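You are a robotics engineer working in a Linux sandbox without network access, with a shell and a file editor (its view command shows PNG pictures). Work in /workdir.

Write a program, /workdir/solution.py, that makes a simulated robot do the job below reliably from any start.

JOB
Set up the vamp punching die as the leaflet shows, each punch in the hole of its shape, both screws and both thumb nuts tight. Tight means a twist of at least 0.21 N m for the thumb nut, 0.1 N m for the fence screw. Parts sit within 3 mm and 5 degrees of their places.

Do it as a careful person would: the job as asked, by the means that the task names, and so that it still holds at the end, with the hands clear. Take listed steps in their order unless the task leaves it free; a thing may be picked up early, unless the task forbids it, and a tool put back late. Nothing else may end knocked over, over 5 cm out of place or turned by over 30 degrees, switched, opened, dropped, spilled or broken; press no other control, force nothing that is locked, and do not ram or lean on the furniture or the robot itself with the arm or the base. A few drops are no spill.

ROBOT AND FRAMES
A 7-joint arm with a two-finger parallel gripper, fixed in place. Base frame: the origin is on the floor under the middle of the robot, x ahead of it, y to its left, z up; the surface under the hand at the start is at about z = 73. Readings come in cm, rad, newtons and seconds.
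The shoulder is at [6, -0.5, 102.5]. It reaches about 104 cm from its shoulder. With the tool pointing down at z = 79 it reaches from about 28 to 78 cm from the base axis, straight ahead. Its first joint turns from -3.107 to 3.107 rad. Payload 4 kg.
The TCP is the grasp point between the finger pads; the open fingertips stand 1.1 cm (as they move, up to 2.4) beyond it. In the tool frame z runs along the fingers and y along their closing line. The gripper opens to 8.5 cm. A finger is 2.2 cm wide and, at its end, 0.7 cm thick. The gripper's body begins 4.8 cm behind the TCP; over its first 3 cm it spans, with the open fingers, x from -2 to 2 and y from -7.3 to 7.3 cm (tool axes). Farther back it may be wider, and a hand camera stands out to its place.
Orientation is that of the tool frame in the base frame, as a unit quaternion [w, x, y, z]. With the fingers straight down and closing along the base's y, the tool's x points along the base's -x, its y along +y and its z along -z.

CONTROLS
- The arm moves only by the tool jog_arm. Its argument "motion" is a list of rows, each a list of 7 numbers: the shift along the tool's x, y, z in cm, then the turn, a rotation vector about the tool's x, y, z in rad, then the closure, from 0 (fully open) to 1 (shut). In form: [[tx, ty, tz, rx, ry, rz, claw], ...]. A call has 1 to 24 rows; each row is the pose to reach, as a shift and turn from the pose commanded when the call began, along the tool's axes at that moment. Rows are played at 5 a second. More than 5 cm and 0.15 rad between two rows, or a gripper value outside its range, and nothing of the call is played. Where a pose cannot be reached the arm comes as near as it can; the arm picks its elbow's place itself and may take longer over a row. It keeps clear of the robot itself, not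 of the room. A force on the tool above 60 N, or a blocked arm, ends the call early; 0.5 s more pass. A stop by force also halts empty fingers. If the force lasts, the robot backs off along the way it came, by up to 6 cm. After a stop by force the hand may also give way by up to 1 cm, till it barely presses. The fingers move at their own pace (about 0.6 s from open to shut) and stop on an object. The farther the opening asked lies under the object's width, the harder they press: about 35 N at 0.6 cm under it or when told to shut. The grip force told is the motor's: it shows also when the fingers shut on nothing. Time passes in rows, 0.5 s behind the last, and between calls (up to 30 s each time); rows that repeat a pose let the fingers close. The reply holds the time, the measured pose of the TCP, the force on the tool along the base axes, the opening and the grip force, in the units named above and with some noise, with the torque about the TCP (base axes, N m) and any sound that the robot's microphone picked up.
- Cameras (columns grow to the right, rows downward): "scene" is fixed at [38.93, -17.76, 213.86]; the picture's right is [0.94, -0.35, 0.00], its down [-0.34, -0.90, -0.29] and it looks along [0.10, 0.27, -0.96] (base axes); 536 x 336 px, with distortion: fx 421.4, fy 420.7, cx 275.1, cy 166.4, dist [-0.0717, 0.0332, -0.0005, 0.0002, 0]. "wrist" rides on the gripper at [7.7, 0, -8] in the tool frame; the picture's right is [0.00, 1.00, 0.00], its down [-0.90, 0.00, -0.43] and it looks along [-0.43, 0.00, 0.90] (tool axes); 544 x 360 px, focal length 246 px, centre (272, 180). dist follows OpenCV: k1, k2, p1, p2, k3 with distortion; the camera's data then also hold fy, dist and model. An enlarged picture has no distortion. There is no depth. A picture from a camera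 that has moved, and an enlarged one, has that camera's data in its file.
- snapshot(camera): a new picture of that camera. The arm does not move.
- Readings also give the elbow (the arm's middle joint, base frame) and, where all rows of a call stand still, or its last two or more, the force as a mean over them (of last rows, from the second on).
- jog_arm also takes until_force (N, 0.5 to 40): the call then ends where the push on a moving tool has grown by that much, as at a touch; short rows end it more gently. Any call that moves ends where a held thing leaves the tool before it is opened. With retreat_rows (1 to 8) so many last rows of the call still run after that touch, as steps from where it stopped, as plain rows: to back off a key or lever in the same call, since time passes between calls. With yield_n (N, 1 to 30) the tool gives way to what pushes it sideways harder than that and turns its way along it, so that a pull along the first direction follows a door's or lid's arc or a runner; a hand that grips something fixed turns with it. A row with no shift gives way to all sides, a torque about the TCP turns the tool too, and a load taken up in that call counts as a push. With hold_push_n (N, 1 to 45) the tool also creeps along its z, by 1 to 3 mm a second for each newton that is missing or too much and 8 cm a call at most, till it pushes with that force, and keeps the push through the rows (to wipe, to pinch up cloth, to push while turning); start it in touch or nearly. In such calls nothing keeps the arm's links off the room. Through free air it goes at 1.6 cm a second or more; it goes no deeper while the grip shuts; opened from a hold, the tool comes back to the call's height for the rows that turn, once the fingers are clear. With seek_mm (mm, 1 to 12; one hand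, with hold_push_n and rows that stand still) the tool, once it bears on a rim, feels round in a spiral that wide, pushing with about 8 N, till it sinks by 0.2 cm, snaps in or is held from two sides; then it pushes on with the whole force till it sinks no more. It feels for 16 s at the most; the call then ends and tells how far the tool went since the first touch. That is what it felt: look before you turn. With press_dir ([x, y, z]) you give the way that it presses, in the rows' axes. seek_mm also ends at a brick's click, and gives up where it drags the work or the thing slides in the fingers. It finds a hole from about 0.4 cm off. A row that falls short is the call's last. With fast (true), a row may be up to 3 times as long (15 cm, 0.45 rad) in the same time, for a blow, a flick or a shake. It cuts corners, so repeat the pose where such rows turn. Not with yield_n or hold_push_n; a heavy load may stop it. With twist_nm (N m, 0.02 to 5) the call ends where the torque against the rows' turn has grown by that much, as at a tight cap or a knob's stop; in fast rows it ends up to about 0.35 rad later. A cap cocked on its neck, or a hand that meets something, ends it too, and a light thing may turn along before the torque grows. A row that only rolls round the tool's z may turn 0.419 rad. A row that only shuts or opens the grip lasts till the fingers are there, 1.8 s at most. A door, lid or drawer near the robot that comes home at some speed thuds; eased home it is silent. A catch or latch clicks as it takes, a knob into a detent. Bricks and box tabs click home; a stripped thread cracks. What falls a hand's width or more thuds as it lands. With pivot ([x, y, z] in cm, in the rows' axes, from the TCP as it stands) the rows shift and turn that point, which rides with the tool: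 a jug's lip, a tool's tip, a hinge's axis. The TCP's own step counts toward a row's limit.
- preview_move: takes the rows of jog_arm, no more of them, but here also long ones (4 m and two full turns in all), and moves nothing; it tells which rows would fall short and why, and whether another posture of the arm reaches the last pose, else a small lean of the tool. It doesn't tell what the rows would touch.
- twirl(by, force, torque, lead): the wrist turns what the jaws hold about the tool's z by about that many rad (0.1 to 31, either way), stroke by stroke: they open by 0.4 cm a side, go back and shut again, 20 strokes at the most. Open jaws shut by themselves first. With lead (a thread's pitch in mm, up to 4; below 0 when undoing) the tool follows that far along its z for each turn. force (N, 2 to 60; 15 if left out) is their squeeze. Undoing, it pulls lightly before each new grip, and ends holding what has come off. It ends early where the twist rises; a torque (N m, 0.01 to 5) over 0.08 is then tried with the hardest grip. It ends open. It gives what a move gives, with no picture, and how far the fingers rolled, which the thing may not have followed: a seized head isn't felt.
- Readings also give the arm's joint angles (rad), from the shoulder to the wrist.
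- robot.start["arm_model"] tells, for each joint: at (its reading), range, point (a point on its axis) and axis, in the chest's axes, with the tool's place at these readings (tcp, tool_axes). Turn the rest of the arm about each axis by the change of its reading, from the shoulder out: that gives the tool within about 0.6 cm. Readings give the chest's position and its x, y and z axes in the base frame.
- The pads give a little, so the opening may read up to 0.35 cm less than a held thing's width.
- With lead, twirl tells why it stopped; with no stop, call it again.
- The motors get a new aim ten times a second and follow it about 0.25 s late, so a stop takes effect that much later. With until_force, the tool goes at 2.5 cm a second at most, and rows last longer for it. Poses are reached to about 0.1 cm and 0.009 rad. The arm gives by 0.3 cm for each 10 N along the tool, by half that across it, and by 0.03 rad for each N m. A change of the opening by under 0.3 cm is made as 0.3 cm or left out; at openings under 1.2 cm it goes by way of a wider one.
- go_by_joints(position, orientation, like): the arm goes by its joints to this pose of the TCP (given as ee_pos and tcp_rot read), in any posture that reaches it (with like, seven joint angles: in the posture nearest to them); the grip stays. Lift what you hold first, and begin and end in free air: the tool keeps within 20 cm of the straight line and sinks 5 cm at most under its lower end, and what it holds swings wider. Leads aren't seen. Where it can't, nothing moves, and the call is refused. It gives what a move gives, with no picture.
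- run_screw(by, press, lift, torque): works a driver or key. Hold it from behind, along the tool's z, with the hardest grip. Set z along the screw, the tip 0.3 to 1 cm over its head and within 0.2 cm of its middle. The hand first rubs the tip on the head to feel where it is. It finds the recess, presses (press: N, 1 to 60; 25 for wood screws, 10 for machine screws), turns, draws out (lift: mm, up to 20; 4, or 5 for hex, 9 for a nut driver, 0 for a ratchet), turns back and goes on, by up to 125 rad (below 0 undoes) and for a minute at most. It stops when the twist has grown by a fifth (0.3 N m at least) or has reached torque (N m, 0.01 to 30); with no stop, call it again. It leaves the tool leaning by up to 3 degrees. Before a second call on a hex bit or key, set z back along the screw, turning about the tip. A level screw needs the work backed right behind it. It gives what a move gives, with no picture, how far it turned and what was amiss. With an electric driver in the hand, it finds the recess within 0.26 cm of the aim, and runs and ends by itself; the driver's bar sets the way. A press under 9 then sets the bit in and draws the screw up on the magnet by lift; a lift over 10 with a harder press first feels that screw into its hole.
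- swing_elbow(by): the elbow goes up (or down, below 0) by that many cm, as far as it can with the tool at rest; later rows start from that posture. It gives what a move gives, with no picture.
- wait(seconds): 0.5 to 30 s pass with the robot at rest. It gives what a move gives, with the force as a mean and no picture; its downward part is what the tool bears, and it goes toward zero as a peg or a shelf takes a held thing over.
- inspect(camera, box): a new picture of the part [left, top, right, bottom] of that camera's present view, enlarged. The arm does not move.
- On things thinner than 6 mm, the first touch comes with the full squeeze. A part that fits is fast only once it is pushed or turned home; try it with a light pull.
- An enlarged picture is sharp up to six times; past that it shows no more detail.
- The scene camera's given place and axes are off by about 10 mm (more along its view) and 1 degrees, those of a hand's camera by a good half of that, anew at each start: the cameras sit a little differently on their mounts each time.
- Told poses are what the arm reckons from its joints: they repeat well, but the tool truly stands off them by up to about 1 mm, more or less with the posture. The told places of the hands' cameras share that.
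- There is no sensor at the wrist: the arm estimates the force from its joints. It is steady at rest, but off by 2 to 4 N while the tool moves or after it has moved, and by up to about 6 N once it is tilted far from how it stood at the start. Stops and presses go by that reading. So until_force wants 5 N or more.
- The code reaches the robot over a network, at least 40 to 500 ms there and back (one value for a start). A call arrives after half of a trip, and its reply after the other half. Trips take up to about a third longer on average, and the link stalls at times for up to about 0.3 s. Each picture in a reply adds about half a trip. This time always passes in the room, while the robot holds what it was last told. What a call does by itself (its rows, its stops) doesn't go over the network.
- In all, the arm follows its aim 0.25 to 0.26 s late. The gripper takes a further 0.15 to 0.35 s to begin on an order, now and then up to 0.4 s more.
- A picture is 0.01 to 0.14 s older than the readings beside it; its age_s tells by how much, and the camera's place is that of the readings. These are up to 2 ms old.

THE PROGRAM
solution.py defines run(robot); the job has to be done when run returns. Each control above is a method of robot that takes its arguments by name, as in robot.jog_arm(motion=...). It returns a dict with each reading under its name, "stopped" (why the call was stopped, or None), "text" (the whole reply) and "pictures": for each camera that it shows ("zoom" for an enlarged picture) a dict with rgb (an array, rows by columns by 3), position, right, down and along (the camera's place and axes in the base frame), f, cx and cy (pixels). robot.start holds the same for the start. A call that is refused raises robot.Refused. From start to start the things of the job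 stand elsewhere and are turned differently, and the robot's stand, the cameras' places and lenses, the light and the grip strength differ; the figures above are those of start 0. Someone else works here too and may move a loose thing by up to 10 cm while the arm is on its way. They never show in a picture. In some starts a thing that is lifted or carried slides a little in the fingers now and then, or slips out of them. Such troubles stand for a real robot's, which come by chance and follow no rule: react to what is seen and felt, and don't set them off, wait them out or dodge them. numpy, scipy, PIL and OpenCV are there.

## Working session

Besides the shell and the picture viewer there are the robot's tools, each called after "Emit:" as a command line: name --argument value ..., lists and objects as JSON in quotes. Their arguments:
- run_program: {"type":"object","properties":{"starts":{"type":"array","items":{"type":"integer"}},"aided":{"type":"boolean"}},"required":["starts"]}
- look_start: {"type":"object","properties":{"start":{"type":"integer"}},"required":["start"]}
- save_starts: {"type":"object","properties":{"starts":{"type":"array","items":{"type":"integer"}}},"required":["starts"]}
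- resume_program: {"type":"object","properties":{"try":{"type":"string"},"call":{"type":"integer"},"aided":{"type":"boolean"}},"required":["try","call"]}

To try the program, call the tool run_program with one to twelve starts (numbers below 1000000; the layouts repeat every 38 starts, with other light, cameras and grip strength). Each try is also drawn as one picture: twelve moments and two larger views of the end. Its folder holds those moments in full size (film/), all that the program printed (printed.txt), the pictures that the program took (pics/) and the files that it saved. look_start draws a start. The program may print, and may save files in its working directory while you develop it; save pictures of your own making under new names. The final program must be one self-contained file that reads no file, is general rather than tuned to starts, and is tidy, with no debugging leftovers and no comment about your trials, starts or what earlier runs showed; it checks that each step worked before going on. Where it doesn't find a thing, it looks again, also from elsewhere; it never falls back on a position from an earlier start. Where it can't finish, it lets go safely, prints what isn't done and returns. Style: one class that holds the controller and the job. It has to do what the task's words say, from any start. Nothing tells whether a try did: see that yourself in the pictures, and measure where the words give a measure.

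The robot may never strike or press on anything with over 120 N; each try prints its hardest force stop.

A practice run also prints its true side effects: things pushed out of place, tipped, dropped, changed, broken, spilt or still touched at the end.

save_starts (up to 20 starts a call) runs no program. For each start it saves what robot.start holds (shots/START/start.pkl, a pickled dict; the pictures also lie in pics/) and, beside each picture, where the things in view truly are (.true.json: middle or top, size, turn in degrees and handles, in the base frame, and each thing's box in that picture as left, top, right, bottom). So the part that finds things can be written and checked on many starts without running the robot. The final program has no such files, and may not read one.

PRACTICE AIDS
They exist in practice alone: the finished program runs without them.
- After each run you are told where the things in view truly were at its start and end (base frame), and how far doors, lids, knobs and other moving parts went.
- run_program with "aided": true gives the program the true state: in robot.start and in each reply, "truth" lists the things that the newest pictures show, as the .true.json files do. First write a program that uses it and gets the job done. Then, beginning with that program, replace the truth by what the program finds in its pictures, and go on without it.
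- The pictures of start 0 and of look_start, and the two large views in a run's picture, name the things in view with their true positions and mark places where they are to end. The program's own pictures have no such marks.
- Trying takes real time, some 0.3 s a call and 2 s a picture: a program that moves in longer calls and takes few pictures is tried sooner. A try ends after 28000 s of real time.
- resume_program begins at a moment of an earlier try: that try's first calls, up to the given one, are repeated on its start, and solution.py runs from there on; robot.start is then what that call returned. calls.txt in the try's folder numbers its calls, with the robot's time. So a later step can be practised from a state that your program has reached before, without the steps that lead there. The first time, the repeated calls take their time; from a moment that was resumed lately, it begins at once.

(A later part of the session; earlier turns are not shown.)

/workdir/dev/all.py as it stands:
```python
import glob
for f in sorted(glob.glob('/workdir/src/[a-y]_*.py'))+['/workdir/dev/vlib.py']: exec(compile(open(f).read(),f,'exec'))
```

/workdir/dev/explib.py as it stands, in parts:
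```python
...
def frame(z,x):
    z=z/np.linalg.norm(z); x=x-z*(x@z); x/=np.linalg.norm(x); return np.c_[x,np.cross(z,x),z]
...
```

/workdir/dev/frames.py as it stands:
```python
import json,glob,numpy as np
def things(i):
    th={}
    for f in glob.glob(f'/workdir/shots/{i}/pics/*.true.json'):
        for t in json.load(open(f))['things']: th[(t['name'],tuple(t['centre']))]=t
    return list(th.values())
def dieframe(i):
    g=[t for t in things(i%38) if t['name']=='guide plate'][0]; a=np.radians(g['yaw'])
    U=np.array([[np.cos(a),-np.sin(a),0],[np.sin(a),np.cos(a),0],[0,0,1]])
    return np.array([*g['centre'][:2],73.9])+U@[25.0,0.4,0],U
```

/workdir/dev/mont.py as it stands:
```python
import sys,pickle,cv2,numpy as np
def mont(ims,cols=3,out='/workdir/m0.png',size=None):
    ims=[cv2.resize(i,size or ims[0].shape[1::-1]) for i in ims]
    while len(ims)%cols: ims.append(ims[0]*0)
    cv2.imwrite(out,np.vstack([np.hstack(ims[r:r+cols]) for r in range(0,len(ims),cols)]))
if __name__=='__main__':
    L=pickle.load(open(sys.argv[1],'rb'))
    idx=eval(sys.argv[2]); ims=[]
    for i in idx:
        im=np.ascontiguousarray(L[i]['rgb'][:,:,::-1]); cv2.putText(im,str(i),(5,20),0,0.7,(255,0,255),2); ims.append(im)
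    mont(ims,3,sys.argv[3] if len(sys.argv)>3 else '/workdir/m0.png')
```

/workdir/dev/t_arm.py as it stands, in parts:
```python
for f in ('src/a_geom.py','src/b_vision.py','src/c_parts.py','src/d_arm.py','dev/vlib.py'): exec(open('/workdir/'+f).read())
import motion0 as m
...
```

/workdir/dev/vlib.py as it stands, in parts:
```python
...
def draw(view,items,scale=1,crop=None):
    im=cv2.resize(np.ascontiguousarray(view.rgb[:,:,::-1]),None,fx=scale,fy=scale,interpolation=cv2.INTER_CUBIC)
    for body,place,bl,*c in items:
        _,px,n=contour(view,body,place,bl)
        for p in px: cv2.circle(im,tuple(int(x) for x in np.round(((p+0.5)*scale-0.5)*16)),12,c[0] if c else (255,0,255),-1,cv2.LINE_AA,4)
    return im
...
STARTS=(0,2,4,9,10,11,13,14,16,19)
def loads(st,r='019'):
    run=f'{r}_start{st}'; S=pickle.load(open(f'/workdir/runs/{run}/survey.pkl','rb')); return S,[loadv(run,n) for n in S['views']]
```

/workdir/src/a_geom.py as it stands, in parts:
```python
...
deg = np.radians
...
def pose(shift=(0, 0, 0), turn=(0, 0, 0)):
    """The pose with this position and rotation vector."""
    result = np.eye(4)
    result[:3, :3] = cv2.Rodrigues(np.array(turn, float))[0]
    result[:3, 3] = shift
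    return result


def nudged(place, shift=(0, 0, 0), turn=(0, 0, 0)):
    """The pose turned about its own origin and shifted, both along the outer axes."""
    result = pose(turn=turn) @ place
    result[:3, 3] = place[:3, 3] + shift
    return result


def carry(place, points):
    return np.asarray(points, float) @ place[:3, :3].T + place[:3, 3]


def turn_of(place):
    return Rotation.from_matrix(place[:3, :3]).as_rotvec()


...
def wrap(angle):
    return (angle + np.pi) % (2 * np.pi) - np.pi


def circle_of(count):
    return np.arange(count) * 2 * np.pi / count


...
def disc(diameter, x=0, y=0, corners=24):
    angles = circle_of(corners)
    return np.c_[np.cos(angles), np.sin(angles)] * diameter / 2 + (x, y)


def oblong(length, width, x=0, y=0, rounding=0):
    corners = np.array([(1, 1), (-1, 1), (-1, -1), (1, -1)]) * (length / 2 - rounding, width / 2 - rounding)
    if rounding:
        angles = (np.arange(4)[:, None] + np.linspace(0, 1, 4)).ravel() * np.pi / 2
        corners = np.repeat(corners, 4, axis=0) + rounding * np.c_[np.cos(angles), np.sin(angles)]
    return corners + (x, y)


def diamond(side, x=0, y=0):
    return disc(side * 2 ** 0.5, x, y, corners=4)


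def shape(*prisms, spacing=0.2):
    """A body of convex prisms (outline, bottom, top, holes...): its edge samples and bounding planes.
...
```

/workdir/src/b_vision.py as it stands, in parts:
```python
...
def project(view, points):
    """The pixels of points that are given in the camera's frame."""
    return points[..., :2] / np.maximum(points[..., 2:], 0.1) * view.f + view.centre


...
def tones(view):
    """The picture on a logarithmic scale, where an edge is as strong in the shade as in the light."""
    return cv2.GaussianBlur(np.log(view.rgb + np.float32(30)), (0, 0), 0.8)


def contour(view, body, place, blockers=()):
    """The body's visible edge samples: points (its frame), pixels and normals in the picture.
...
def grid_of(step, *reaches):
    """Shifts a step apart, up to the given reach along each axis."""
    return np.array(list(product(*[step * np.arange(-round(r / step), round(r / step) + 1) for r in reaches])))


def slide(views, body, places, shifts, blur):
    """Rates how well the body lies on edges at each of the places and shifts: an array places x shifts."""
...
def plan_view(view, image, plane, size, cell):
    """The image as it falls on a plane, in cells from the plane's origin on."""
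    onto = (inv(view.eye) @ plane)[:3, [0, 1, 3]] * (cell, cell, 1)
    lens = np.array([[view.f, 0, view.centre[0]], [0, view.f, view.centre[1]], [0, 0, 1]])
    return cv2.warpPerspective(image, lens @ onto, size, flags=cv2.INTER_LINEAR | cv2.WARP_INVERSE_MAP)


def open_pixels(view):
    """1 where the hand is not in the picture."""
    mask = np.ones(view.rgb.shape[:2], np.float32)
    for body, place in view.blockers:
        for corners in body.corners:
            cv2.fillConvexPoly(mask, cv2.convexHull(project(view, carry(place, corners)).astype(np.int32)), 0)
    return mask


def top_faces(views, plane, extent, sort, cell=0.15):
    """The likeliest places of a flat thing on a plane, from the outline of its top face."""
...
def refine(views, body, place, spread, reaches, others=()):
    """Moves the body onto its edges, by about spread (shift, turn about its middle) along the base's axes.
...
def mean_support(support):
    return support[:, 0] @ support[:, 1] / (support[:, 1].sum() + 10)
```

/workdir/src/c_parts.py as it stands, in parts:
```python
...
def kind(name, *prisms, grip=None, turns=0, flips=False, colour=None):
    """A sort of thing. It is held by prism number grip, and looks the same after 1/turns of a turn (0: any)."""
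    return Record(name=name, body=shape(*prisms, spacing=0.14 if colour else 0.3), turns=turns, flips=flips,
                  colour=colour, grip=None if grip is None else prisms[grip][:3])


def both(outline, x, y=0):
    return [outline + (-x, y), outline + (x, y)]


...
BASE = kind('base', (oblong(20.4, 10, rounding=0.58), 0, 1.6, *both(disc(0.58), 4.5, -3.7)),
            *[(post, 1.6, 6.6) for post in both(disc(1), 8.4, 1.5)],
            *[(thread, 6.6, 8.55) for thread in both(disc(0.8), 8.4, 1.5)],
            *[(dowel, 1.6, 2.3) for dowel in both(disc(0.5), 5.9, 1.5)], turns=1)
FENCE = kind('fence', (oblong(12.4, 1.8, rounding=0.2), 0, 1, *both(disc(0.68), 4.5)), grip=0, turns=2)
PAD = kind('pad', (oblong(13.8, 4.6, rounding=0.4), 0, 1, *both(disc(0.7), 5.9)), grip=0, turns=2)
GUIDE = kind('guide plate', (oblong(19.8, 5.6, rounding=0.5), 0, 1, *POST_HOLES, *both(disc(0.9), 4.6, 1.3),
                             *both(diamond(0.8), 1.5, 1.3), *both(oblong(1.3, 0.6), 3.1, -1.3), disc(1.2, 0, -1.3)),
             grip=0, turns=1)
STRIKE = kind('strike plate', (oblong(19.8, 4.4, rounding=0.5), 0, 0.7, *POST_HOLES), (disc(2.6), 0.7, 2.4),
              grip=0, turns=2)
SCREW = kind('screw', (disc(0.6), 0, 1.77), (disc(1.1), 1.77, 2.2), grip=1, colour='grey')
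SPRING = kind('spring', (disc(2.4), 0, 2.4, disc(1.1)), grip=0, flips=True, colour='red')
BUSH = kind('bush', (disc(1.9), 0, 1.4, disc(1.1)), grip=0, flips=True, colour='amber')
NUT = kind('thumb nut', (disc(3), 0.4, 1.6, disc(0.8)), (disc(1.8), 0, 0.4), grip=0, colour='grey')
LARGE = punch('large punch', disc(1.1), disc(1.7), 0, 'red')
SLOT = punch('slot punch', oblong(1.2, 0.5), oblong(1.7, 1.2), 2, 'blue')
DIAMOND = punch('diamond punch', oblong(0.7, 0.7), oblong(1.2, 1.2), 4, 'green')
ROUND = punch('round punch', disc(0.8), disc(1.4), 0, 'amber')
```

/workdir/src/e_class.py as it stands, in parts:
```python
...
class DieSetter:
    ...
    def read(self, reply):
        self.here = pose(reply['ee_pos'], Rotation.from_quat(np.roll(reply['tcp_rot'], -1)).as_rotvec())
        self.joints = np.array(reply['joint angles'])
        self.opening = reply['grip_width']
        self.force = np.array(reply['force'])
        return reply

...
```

View /workdir/m0.png

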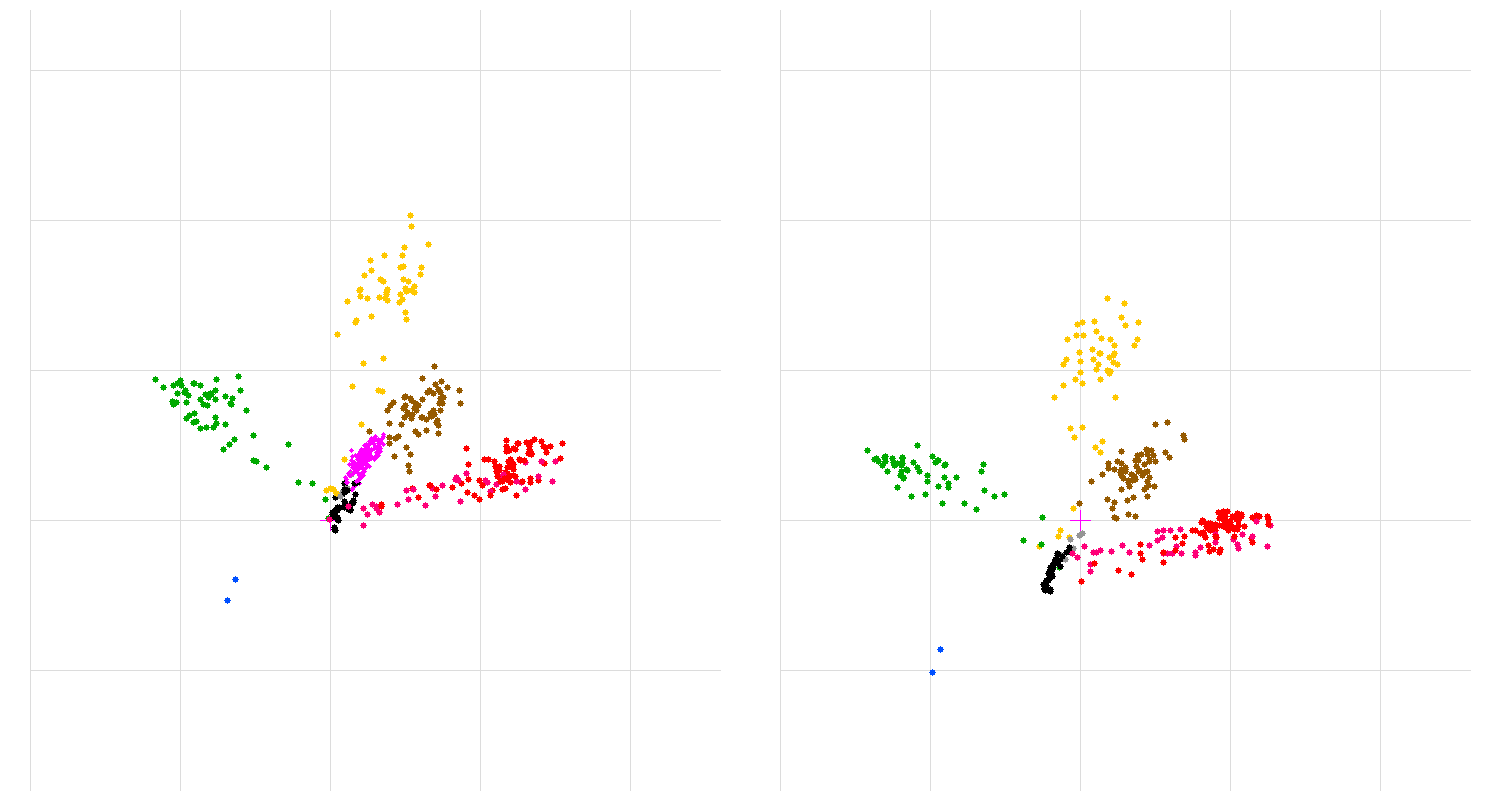

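```bash
cd /workdir && python3 - <<'EOF'
s=open('src/c_parts.py').read()
s=s.replace("grip=0, flips=True, colour='amber')","grip=0, flips=True, colour='bronze')").replace("disc(1.4), 0, 'amber')","disc(1.4), 0, 'gold')")
open('src/c_parts.py','w').write(s)
EOF
cat >> src/b_vision.py <<'EOF'


def cut_out(view, point, radius):
    """The part of a view round this point, or None if the point is not in it."""
    seen = carry(inv(view.eye), point)
    middle, size = project(view, seen), np.array(view.rgb.shape[1::-1])
    if (middle < 3).any() or (middle > size - 4).any():
        return None
    half = radius * view.f / seen[2] + 8
    left, top = (middle - half).clip(0).astype(int)
    right, bottom = (middle + half).astype(int)
    return Record(**{**vars(view), 'rgb': view.rgb[top:bottom, left:right], 'centre': view.centre - (left, top)})


def cut_outs(views, point, radius):
    return [part for part in (cut_out(view, point, radius) for view in views) if part]


HUES = {'red': (15, 18, 0.12, 0.45), 'bronze': (47, 14, 0.3, 0.55), 'gold': (77, 14, 0.35, 0.75),
        'green': (137, 18, 0.22, 0.5), 'blue': (215, 35, 0.04, 0.3)}


def tint(view, colour):
    """How much each pixel looks like this colour, from 0 to 1."""
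    red, green, blue = cv2.split(tones(view))
    purity, hue = cv2.cartToPolar(red - green, green - blue)
    if colour == 'grey':
        def surround(image):
            small = ndimage.median_filter(image[::6, ::6], 11)
            return cv2.resize(small, image.shape[::-1])
        paler = (surround(purity) - purity) / 0.12
        return paler.clip(0, 1) * (abs(green - surround(green)) / 0.3).clip(0.2, 1)
    middle, width, weak, strong = HUES[colour]
    return np.exp(-(wrap(hue - deg(middle)) / deg(width)) ** 4) * ((purity - weak) / (strong - weak)).clip(0, 1)


def spots(views, plane, extent, heights, colour, size, cell=0.2):
    """Points above a plane where the views agree on a spot of this colour and size, the clearest first."""
    cells = tuple(int(length / cell) for length in extent)
    total, cover = np.zeros((2, len(heights), cells[1], cells[0]), np.float32)
    for view in views:
        free = open_pixels(view)
        layers = np.dstack([cv2.GaussianBlur(tint(view, colour) * free, (0, 0), 1.2), free])
        for i, height in enumerate(heights):
            flat = plan_view(view, layers, plane @ pose(Z * height), cells, cell)
            total[i] += flat[..., 0]
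            cover[i] += flat[..., 1]
    mean = total / np.maximum(cover, 2.5)
    mean = np.array([cv2.GaussianBlur(layer, (0, 0), 0.25 * size / cell) - cv2.GaussianBlur(layer, (0, 0), size / cell)
                     for layer in mean ** 1.5])
    peaks = np.argwhere((mean == ndimage.maximum_filter(mean, (3, 5, 5))) & (mean > 0.015))
    peaks = peaks[np.argsort(-mean[tuple(peaks.T)])]
    return carry(plane, np.c_[peaks[:, 2] * cell, peaks[:, 1] * cell, heights[peaks[:, 0]]]), mean[tuple(peaks.T)]
EOF
cat > dev/t_spots.py <<'EOF'
exec(open('/workdir/dev/all.py').read())
names={'round punch':(ROUND,1.4),'diamond punch':(DIAMOND,1.4),'slot punch':(SLOT,1.5),'large punch':(LARGE,1.7),'rubber spring':(SPRING,2.4),'bronze bush':(BUSH,1.9),'thumb nut':(NUT,3),'fence screw':(SCREW,1.2)}
for st in STARTS:
    S,V=loads(st); out=[]; t0=time.process_time()
    for n,(k,size) in names.items():
        P,sc=spots(V,S['frame']@pose((-45,-27,0)),(90,43),np.arange(-0.5,4.2,.7),k.colour,size)
        r=[]
        for t in things(st):
            if t['name']==n:
                c=np.array(t['centre'])
                if 'punch' in n and c[2]>75.6: c=c+Z*1.2
                d=norm(P-c,axis=1); i=np.flatnonzero(d<(1.7 if 'punch' in n and c[2]<76 else 1.1))
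                r.append('%d(%.2f)'%(i[0],sc[i[0]]) if len(i) else 'MISS')
        out.append(n[:5]+':'+','.join(r)+'/%d'%len(P))
    print(st,' '.join(out),round(time.process_time()-t0,1))
EOF
python3 dev/t_spots.py
```

```text
0 round:1(0.63),0(0.65)/21 diamo:0(0.67),1(0.43)/5 slot :1(0.60),0(0.73)/2 large:MISS/6 rubbe:0(0.74),1(0.73)/4 bronz:0(0.25),1(0.13)/21 thumb:MISS/121 fence:/454 5.0
2 round:1(0.48),0(0.55)/52 diamo:1(0.54),0(0.73)/4 slot :0(0.71),1(0.65)/4 large:4(0.56)/7 rubbe:1(0.65),0(0.69)/3 bronz:MISS,0(0.48)/44 thumb:MISS/129 fence:/450 4.9
4 round:3(0.36),0(0.62)/36 diamo:0(0.43),1(0.20)/5 slot :0(0.66),1(0.62)/2 large:4(0.44)/8 rubbe:1(0.61),0(0.65)/5 bronz:1(0.33),0(0.41)/146 thumb:MISS/116 fence:/467 4.8
9 round:14(0.36),2(0.60)/29 diamo:0(0.70),1(0.52)/11 slot :0(0.73),1(0.63)/3 large:4(0.55)/12 rubbe:1(0.69),0(0.72)/5 bronz:1(0.33),0(0.54)/12 thumb:6(0.19)/115 fence:/433 4.8
10 round:5(0.39),4(0.46)/27 diamo:1(0.52),0(0.71)/32 slot :0(0.75),1(0.73)/4 large:0(0.75)/7 rubbe:0(0.72),1(0.70)/4 bronz:1(0.25),0(0.31)/9 thumb:MISS/133 fence:/466 4.7
11 round:2(0.38),1(0.64)/30 diamo:0(0.65),1(0.37)/4 slot :MISS,0(0.66)/3 large:4(0.55)/10 rubbe:0(0.71),1(0.69)/5 bronz:MISS,0(0.33)/99 thumb:12(0.18)/120 fence:/467 4.7
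13 round:0(0.47)/23 diamo:1(0.25)/23 slot :1(0.25),0(0.46)/4 large:3(0.37)/10 rubbe:MISS,0(0.41)/5 bronz:0(0.39),MISS/26 thumb:MISS,9(0.19)/103 fence:24(0.23)/360 4.8
14 round:1(0.46),0(0.62)/46 diamo:1(0.69),0(0.73)/13 slot :1(0.50),0(0.67)/2 large:4(0.53)/9 rubbe:1(0.71),0(0.72)/3 bronz:2(0.18),0(0.26)/24 thumb:MISS/121 fence:/451 4.8
16 round:MISS,0(0.64)/17 diamo:1(0.56),0(0.71)/6 slot :1(0.73),0(0.74)/3 large:0(0.65)/10 rubbe:0(0.71),1(0.68)/5 bronz:1(0.26),MISS/25 thumb:MISS/129 fence:/443 4.8
19 round:10(0.24),2(0.53)/20 diamo:0(0.61),1(0.58)/7 slot :0(0.73),1(0.66)/3 large:3(0.54)/6 rubbe:0(0.65),1(0.61)/3 bronz:0(0.56),1(0.31)/23 thumb:7(0.23)/110 fence:/381 4.9
```

```bash
cd /workdir && cat >> dev/vlib.py <<'EOF'
def ortho(V,frame,corner,extent,z,cell,grid=5):
    size=tuple(int(e/cell) for e in extent); acc=np.zeros((size[1],size[0],3),np.float32); cov=np.zeros(size[::-1],np.float32)
    for v in V:
        pl=frame@pose((*corner,z)); m=plan_view(v,open_pixels(v),pl,size,cell); acc+=plan_view(v,v.rgb.astype(np.float32),pl,size,cell)*m[...,None]; cov+=m
    im=np.ascontiguousarray((acc/np.maximum(cov,1e-3)[...,None]).astype(np.uint8)[::-1,:,::-1])
    if grid:
        for u in np.arange(np.ceil(corner[0]/grid)*grid,corner[0]+extent[0],grid):
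            for w in np.arange(np.ceil(corner[1]/grid)*grid,corner[1]+extent[1],grid):
                p=(int(round((u-corner[0])/cell)),size[1]-1-int(round((w-corner[1])/cell))); cv2.drawMarker(im,p,(255,0,255),cv2.MARKER_CROSS,7)
    return im
EOF
python3 - <<'EOF'
exec(open('/workdir/dev/all.py').read())
ims=[]
for st,z in ((4,0),(16,1.2)):
    S,V=loads(st); ims.append(ortho(V,S['frame'],(-50,-30),(100,50),z,0.0625))
cv2.imwrite('m0.png',np.vstack(ims))
EOF
```

```text
(no output)
```

View /workdir/m0.png

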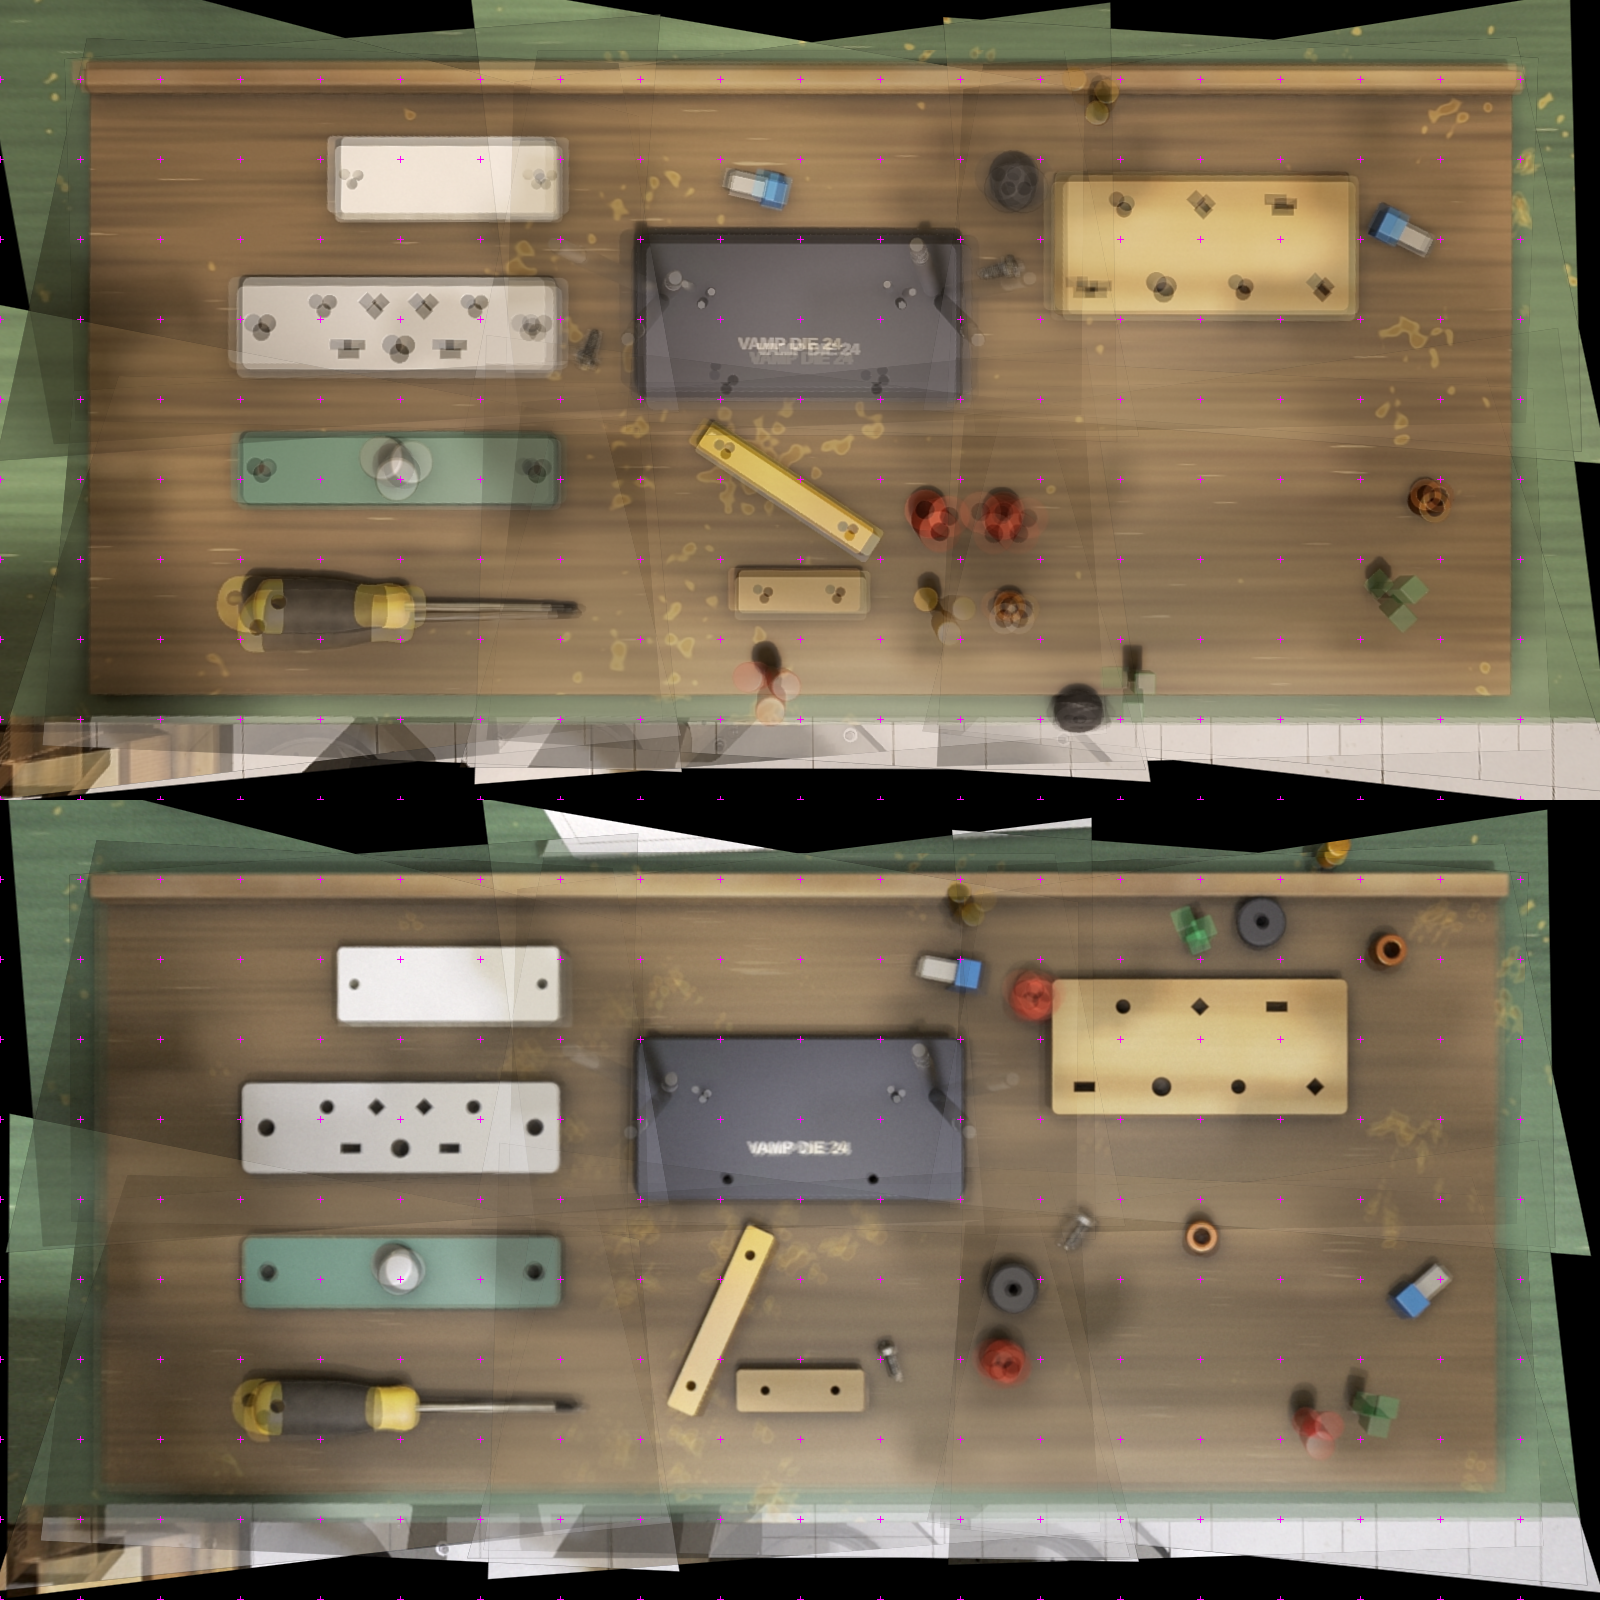

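```bash
cd /workdir
python3 - <<'EOF'
s=open('src/c_parts.py').read()
s=s.replace("grip=0, colour='grey')","grip=0, colour='black')")
s+='''RACK = kind('rack', (oblong(18.4, 8.4, rounding=0.4), 0, 1.2, disc(0.9, -4.8, 2.5), diamond(0.8, 0, 2.5),
                     oblong(1.3, 0.6, 4.8, 2.5), oblong(1.3, 0.6, -7.2, -2.5), disc(1.2, -2.4, -2.5),
                     disc(0.9, 2.4, -2.5), diamond(0.8, 7.2, -2.5)), turns=1)
BLOCK = kind('screw block', (oblong(8, 2.65, rounding=0.3), 0, 1.2, *both(disc(0.6), 2.2)), turns=2)
DRIVER = kind('screwdriver', (oblong(11.5, 3.2, -5, rounding=1.2), 1.2, 2), (oblong(10, 0.6, 5.75), 0.6, 1.2), turns=1)
'''
open('src/c_parts.py','w').write(s)
s=open('src/b_vision.py').read()
s=s.replace("""    return Record(name=name""","XX")
s=s.replace('''def open_pixels(view):
    """1 where the hand is not in the picture."""
    mask = np.ones(view.rgb.shape[:2], np.float32)
    for body, place in view.blockers:
''','''def open_pixels(view, others=()):
    """1 where neither the hand nor one of the others (body, place) is in the picture."""
    mask = np.ones(view.rgb.shape[:2], np.float32)
    for body, place in view.blockers + [(other, inv(view.eye) @ spot) for other, spot in others]:
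''')
a=s.index("    if colour == 'grey':"); b=s.index("    middle, width, weak")
s=s[:a]+'''    if colour in ('grey', 'black'):
        usual_purity, usual_tone = (cv2.resize(ndimage.median_filter(layer[4::8, 4::8], 13), layer.shape[::-1])
                                    for layer in (purity, green))
        neutral = (1.4 - purity / (0.7 * usual_purity + 0.03)).clip(0, 1)
        darker = (usual_tone - green) / 0.3
        return neutral * (abs(darker) if colour == 'grey' else darker + 0.7).clip(0.25, 1)
'''+s[b:]
s=s.replace("colour, size, cell=0.2):","colour, size, others, cell=0.2):").replace("        free = open_pixels(view)\n        layers = np.dstack([cv2.GaussianBlur(tint(view, colour) * free, (0, 0), 1.2), free])",
"        free = cv2.erode(open_pixels(view, others), np.ones((5, 5)))\n        layers = np.dstack([cv2.GaussianBlur(tint(view, colour) * free, (0, 0), 1.2), free])")
open('src/b_vision.py','w').write(s)
EOF
cat > dev/t_plates.py <<'EOF'
exec(open('/workdir/dev/all.py').read())
for st in STARTS:
    S,V=loads(st); t0=time.process_time(); out=[]; found={}
    for k in (GUIDE,STRIKE,PAD,FENCE,RACK,BLOCK,DRIVER):
        P=top_faces(V,S['frame']@pose((-45,-27,0)),(90,46),k)
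        F=[]
        for p in P:
            W=[v for v in V if len(contour(v,k.body,inv(v.eye)@p)[0])>20]
            T,sup=refine(W,k.body,p,(.5,.5,0,0,0,.05),(.4,.3,.15)); F.append((mean_support(sup),T))
        F.sort(key=lambda f:-f[0]); T=F[0][1]; found[k.name]=T
        sec=[f[0] for f in F if norm(f[1][:3,3]-T[:3,3])>1]
        D=inv(S['frame'])@T
        out.append('%s %.2f/%.2f(%.1f,%.1f,%.0f)'%(k.name[:6],F[0][0],sec[0],*D[:2,3],np.degrees(turn_of(D)[2])))
    print(st,' '.join(out),round(time.process_time()-t0,1))
    pickle.dump(found,open(f'runs/019_start{st}/plates.pkl','wb'))
EOF
python3 dev/t_plates.py
```

```text
0 guide  0.68/0.33(-25.0,-0.5,-0) strike 0.60/0.33(-25.0,-9.5,180) pad 0.69/0.31(-27.7,7.9,12) fence 0.66/0.28(11.2,-11.0,168) rack 0.74/0.41(25.0,4.5,-0) screw  0.62/0.21(-0.0,-17.0,180) screwd 0.37/0.21(-23.9,-18.0,0) 8.8
2 guide  0.62/0.27(-25.0,-0.5,0) strike 0.57/0.31(-25.0,-9.5,-0) pad 0.62/0.28(-22.0,8.5,-0) fence 0.63/0.27(10.6,-16.2,79) rack 0.70/0.39(25.0,4.5,0) screw  0.63/0.22(0.0,-17.0,180) screwd 0.34/0.22(-23.9,-18.0,0) 8.9
4 guide  0.67/0.33(-25.0,-0.5,-0) strike 0.58/0.34(-25.0,-9.5,0) pad 0.69/0.30(-22.0,8.5,-0) fence 0.75/0.30(-0.8,-10.7,147) rack 0.77/0.43(25.0,4.5,-0) screw  0.69/0.24(-0.0,-17.0,180) screwd 0.33/0.28(-23.9,-17.7,2) 8.8
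9 guide  0.63/0.31(-25.0,-0.5,0) strike 0.52/0.28(-25.0,-9.5,0) pad 0.61/0.30(-22.0,8.5,0) fence 0.62/0.38(-3.4,10.1,171) rack 0.68/0.38(25.0,4.6,0) screw  0.64/0.23(0.0,-16.9,180) screwd 0.34/0.19(-23.7,-18.0,0) 8.5
10 guide  0.67/0.34(-25.0,-0.5,0) strike 0.55/0.29(-25.0,-9.5,0) pad 0.66/0.28(-22.0,8.5,0) fence 0.61/0.24(-10.2,13.1,180) rack 0.70/0.37(25.0,4.6,0) screw  0.56/0.21(-0.0,-16.9,180) screwd 0.36/0.26(-23.9,-17.9,0) 8.4
11 guide  0.71/0.36(-25.0,-0.5,0) strike 0.63/0.35(-25.1,-9.5,0) pad 0.71/0.31(-22.0,8.5,-0) fence 0.66/0.27(-0.0,-10.0,0) rack 0.72/0.39(25.0,4.5,0) screw  0.58/0.22(-0.0,-17.0,180) screwd 0.38/0.22(-23.9,-17.9,0) 8.4
13 guide  0.69/0.32(-25.0,-0.5,0) strike 0.62/0.31(-24.7,-11.3,6) pad 0.62/0.27(-22.0,8.5,0) fence 0.69/0.32(13.6,6.7,87) rack 0.75/0.43(25.0,4.5,-0) screw  0.58/0.25(-0.0,-17.0,180) screwd 0.33/0.24(-23.7,-17.7,2) 8.5
14 guide  0.61/0.28(-25.0,-0.4,-0) strike 0.54/0.33(-25.0,-9.4,180) pad 0.58/0.30(-24.0,7.9,6) fence 0.56/0.27(4.5,-12.1,19) rack 0.70/0.39(24.9,4.5,-0) screw  0.60/0.24(-0.1,-17.0,180) screwd 0.36/0.22(-24.0,-18.0,-0) 8.7
16 guide  0.69/0.36(-25.0,-0.5,0) strike 0.62/0.35(-25.0,-9.5,0) pad 0.65/0.28(-22.0,8.5,0) fence 0.68/0.29(-5.0,-12.6,66) rack 0.72/0.44(25.0,4.6,0) screw  0.58/0.24(0.0,-17.0,180) screwd 0.31/0.22(-24.0,-18.0,0) 8.4
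19 guide  0.67/0.33(-25.0,-0.5,-0) strike 0.57/0.28(-25.0,-9.5,0) pad 0.68/0.28(-22.0,8.5,-0) fence 0.63/0.31(11.9,-9.7,22) rack 0.73/0.41(25.0,4.5,0) screw  0.66/0.23(0.0,-16.9,180) screwd 0.31/0.24(-23.7,-17.7,2) 8.5
```

```bash
cd /workdir && cat > src/b2_search.py <<'EOF'


def attitudes(sort, tilts):
    """Ways that a part may be turned, with its axis at these angles from upright."""
    result = []
    for tilt in tilts:
        headings = circle_of(max(1, round(22 * np.sin(tilt))))
        spins = circle_of(16 if tilt else 32)[:(16 if tilt else 32) // sort.turns] if sort.turns else [0]
        result += [pose(turn=Z * heading) @ pose(turn=Y * tilt) @ pose(turn=Z * spin)
                   for heading in headings for spin in spins if abs(tilt - np.pi / 2) > 0.15 or np.sin(2 * spin) ** 2 < 0.01]
    return result


def recognise(views, sort, spot, tilts, others):
    """The pose of a small part whose coloured end is near the spot, and how well the views bear it out."""
    views = cut_outs(views, spot, 4.5)
    places = [pose(spot) @ turn @ pose(-sort.spot) for turn in attitudes(sort, tilts)]
    shifts = grid_of(0.17, 0.34, 0.34, 0.85)
    scores = slide(views, sort.body, places, shifts, 0.11)
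    fits = []
    for i in np.argsort(-scores.max(1))[:3]:
        place, support = refine(views, sort.body, nudged(places[i], shifts[scores[i].argmax()]),
                                (0.3, 0.3, 0.3, 0.2, 0.2, 0.2), (0.25, 0.18, 0.12, 0.08), others)
        fits.append((mean_support(support), place))
    return max(fits, key=lambda fit: fit[0])
EOF
mv src/b2_search.py src/c_search.py; mv src/c_parts.py src/c_1parts.py
python3 - <<'EOF'
s=open('/workdir/src/c_1parts.py').read()
a=s.index("    return Record(name=name"); b=s.index("def both")
s=s[:a]+'''    body = shape(*prisms, spacing=0.14 if colour else 0.3)
    outline, bottom, top = prisms[grip or 0][:3]
    return Record(name=name, body=body, turns=turns, flips=flips, colour=colour, outline=outline, grip=(bottom, top),
                  spot=body.middle if colour == 'grey' else Z * (bottom + top) / 2)


'''+s[b:]
open('/workdir/src/c_1parts.py','w').write(s)
EOF
cat > dev/t_small.py <<'EOF'
exec(open('/workdir/dev/all.py').read())
K={k.name:k for k in (GUIDE,STRIKE,PAD,FENCE,RACK,BLOCK,DRIVER)}
for st in eval(sys.argv[1]):
    S,V=loads(st); t0=time.process_time(); F=S['frame']
    others=[(K[n].body,T) for n,T in pickle.load(open(f'runs/019_start{st}/plates.pkl','rb')).items()]+[(BASE.body,F)]
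    res=[]
    for k,n,size in ((SPRING,2,2.4),(LARGE,1,1.7),(SLOT,2,1.5),(DIAMOND,2,1.4),(ROUND,2,1.4),(BUSH,2,1.9),(NUT,2,3),(SCREW,2,1.2)):
        P,sc=spots(V,F@pose((-45,-26,0)),(90,45),np.arange(-0.3,4,.7),k.colour,size,others)
        fits=[]
        for i,(p,c) in enumerate(zip(P,sc)):
            if len(fits)>=n+3: break
            if any(norm(carry(T,k.spot)-p)<1.3 and s>.45 for s,T,*_ in fits): continue
            s,T=recognise(V,k,p,deg([0,84]),others); fits.append((s,T,i,c))
        fits.sort(key=lambda f:-f[0]); 
        print(st,k.name[:6],' '.join('%.2f#%d(%.2f)'%(s,i,c)+('[%.1f,%.1f,%.2f t%.0f]'%(*(inv(F)@T)[:3,3],np.degrees(np.arccos(T[2,2]))) if j<n else '') for j,(s,T,i,c) in enumerate(fits)))
        others+=[(k.body,T) for s,T,*_ in fits[:n] if s>.3]; res+=[(k.name,s,T) for s,T,*_ in fits[:n]]
    print(round(time.process_time()-t0,1)); pickle.dump(res,open(f'runs/019_start{st}/small.pkl','wb'))
EOF
python3 dev/t_small.py 0,4 & python3 dev/t_small.py 13,2 > /tmp/o2; wait; cat /tmp/o2
```

```text
0 spring 0.64#1(0.72)[20.5,-3.4,0.01 t0] 0.63#0(0.74)[9.4,10.5,0.04 t0] 0.24#3(0.02) 0.20#2(0.44)
0 large  0.53#0(0.57)[25.6,-15.7,-0.04 t1] 0.39#1(0.04)
0 slot p 0.49#0(0.73)[39.5,7.5,0.63 t91] 0.49#1(0.59)[-4.2,-15.2,0.51 t87]
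0 diamon 0.49#1(0.45)[11.7,-18.9,-0.05 t0] 0.45#0(0.67)[41.3,2.1,-0.08 t0] 0.15#3(0.03) 0.15#2(0.06)
0 round  0.51#0(0.63)[19.5,12.9,-0.09 t1] 0.48#1(0.62)[27.7,10.4,-0.02 t1] 0.23#3(0.09) 0.20#2(0.12)
0 bush 0.49#0(0.24)[12.3,-25.5,-0.05 t91] 0.40#1(0.13)[28.6,-10.7,-0.75 t2] 0.38#2(0.12) 0.21#3(0.04) 0.19#4(0.02)
0 thumb  0.57#0(0.69)[4.0,12.3,0.03 t1] 0.56#1(0.51)[23.1,-10.7,0.08 t2] 0.20#4(0.25) 0.19#2(0.29) 0.16#3(0.25)
0 screw 0.37#3(0.40)[-9.2,-12.3,0.09 t80] 0.32#1(0.43)[-11.0,-16.5,0.04 t79] 0.22#2(0.40) 0.18#0(0.51) 0.16#4(0.39)
14.4
4 spring 0.65#1(0.61)[12.7,-12.6,0.07 t0] 0.65#0(0.65)[8.1,-12.5,0.08 t1] 0.25#3(0.06) 0.22#4(0.02) 0.16#2(0.34)
4 large  0.49#0(0.45)[-1.7,-22.1,0.16 t0] 0.39#3(0.05) 0.38#2(0.10) 0.23#1(0.11)
4 slot p 0.55#1(0.62)[39.0,4.5,0.58 t89] 0.52#0(0.66)[-4.5,8.5,0.53 t88] 0.21#2(0.12)
4 diamon 0.53#0(0.43)[35.8,-16.9,0.01 t1] 0.45#1(0.20)[20.8,-22.2,0.10 t0] 0.25#2(0.13)
4 round  0.56#1(0.37)[8.3,-17.8,0.08 t0] 0.55#0(0.64)[18.7,12.7,-0.05 t1] 0.20#3(0.07) 0.15#2(0.14) 0.15#4(0.03)
4 bush 0.69#1(0.33)[13.1,-18.0,0.08 t1] 0.64#0(0.41)[38.8,-11.3,0.08 t1] 0.34#2(0.08) 0.31#3(0.08) 0.30#4(0.08)
4 thumb  0.49#0(0.55)[13.3,8.3,0.00 t1] 0.36#1(0.23)[17.4,-24.2,-1.05 t7] 0.20#2(0.16) 0.19#4(0.15) 0.19#3(0.15)
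4 screw 0.32#4(0.29)[-12.8,-0.8,0.21 t81] 0.18#3(0.30)[-27.1,-25.0,0.95 t83] 0.16#2(0.32) 0.13#1(0.41) 0.12#0(0.41)
15.0
13 spring 0.63#2(0.30)[-3.8,7.9,0.03 t0] 0.63#1(0.39)[-3.8,7.9,-0.00 t0] 0.60#0(0.41) 0.20#4(0.11) 0.14#3(0.25)
13 large  0.52#1(0.36)[12.5,-23.4,-0.02 t1] 0.31#0(0.52) 0.21#2(0.33) 0.14#3(0.11)
13 slot p 0.53#0(0.46)[40.1,5.8,0.56 t90] 0.47#1(0.25)[9.2,-14.9,0.64 t91] 0.24#2(0.05) 0.18#3(0.03)
13 diamon 0.50#0(0.48)[38.0,-12.2,-0.05 t0] 0.45#1(0.26)[23.1,-18.1,-0.03 t0] 0.28#2(0.12) 0.19#4(0.03) 0.15#3(0.03)
13 round  0.51#0(0.47)[17.8,13.3,0.00 t0] 0.46#1(0.16)[22.5,-22.8,0.04 t0] 0.35#4(0.04) 0.24#3(0.05) 0.20#2(0.05)
13 bush 0.64#1(0.16)[31.1,-18.2,-0.06 t0] 0.62#0(0.39)[35.0,11.8,0.05 t0] 0.27#3(0.04) 0.20#5(0.02) 0.19#4(0.02)
13 thumb  0.61#1(0.43)[-6.4,-18.2,0.05 t5] 0.55#0(0.46)[20.8,-10.8,0.04 t3] 0.17#4(0.28) 0.16#3(0.28) 0.13#2(0.31)
13 screw 0.39#3(0.30)[13.1,-15.0,0.22 t82] 0.39#4(0.27)[-13.7,-3.9,0.16 t80] 0.17#1(0.45) 0.16#2(0.36) 0.16#0(0.48)
16.7
2 spring 0.59#0(0.69)[6.6,8.5,0.04 t1] 0.57#1(0.65)[13.1,-4.3,0.07 t1] 0.17#2(0.44)
2 large  0.46#0(0.55)[26.4,-16.0,0.05 t1] 0.24#1(0.02)
2 slot p 0.49#1(0.64)[36.6,6.5,0.71 t91] 0.47#0(0.71)[11.5,13.2,0.01 t1] 0.18#3(0.08) 0.18#2(0.08)
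2 diamon 0.45#0(0.73)[27.9,12.4,0.01 t1] 0.43#1(0.55)[31.6,-7.5,0.05 t1] 0.19#2(0.12) 0.19#3(0.04)
2 round  0.49#0(0.54)[12.1,7.9,-0.02 t1] 0.30#1(0.48)[5.7,-25.0,0.09 t78] 0.21#2(0.06) 0.17#3(0.05) 0.15#4(0.04)
2 bush 0.62#1(0.17)[27.8,-4.3,0.05 t2] 0.58#0(0.48)[41.0,-9.0,0.09 t3] 0.31#2(0.05) 0.29#3(0.05) 0.23#4(0.04)
2 thumb  0.54#0(0.63)[18.6,12.5,0.09 t4] 0.47#1(0.41)[21.5,-17.7,-0.08 t6] 0.24#2(0.27) 0.18#3(0.22) 0.13#4(0.22)
2 screw 0.32#2(0.31)[-2.1,-10.9,0.13 t78] 0.17#0(0.46)[-23.6,-26.1,2.59 t84] 0.17#1(0.35) 0.16#3(0.29) 0.13#4(0.29)
14.5
```

```bash
cd /workdir && cat >> dev/vlib.py <<'EOF'
def strip(V,k,T,r=2.6,n=3,size=200,over=True):
    ims=[]
    for v in cut_outs(V,carry(T,k.body.middle),r)[:n]:
        sc=size/max(v.rgb.shape[:2]); im=draw(v,[(k.body,inv(v.eye)@T,v.blockers)] if over else [],sc)
        c=np.zeros((size,size,3),np.uint8); c[:im.shape[0],:im.shape[1]]=im[:size,:size]; ims.append(c)
    return ims+[np.zeros((size,size,3),np.uint8)]*(n-len(ims))
EOF
python3 - <<'EOF'
exec(open('/workdir/dev/all.py').read())
K={k.name:k for k in (SPRING,LARGE,SLOT,DIAMOND,ROUND,BUSH,NUT,SCREW)}
ims=[]
for st,idx in ((4,(11,12,13)),(0,(9,10,13)),(2,(8,11))):
    S,V=loads(st); R=pickle.load(open(f'runs/019_start{st}/small.pkl','rb'))
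    for i in idx[:2] if st==4 else idx:
        n,s,T=R[i]; ims+=strip(V,K[n],T,2.2,over=False,size=230)+strip(V,K[n],T,2.2,size=230)
mont(ims,6)
EOF
```

```text
(no output)
```

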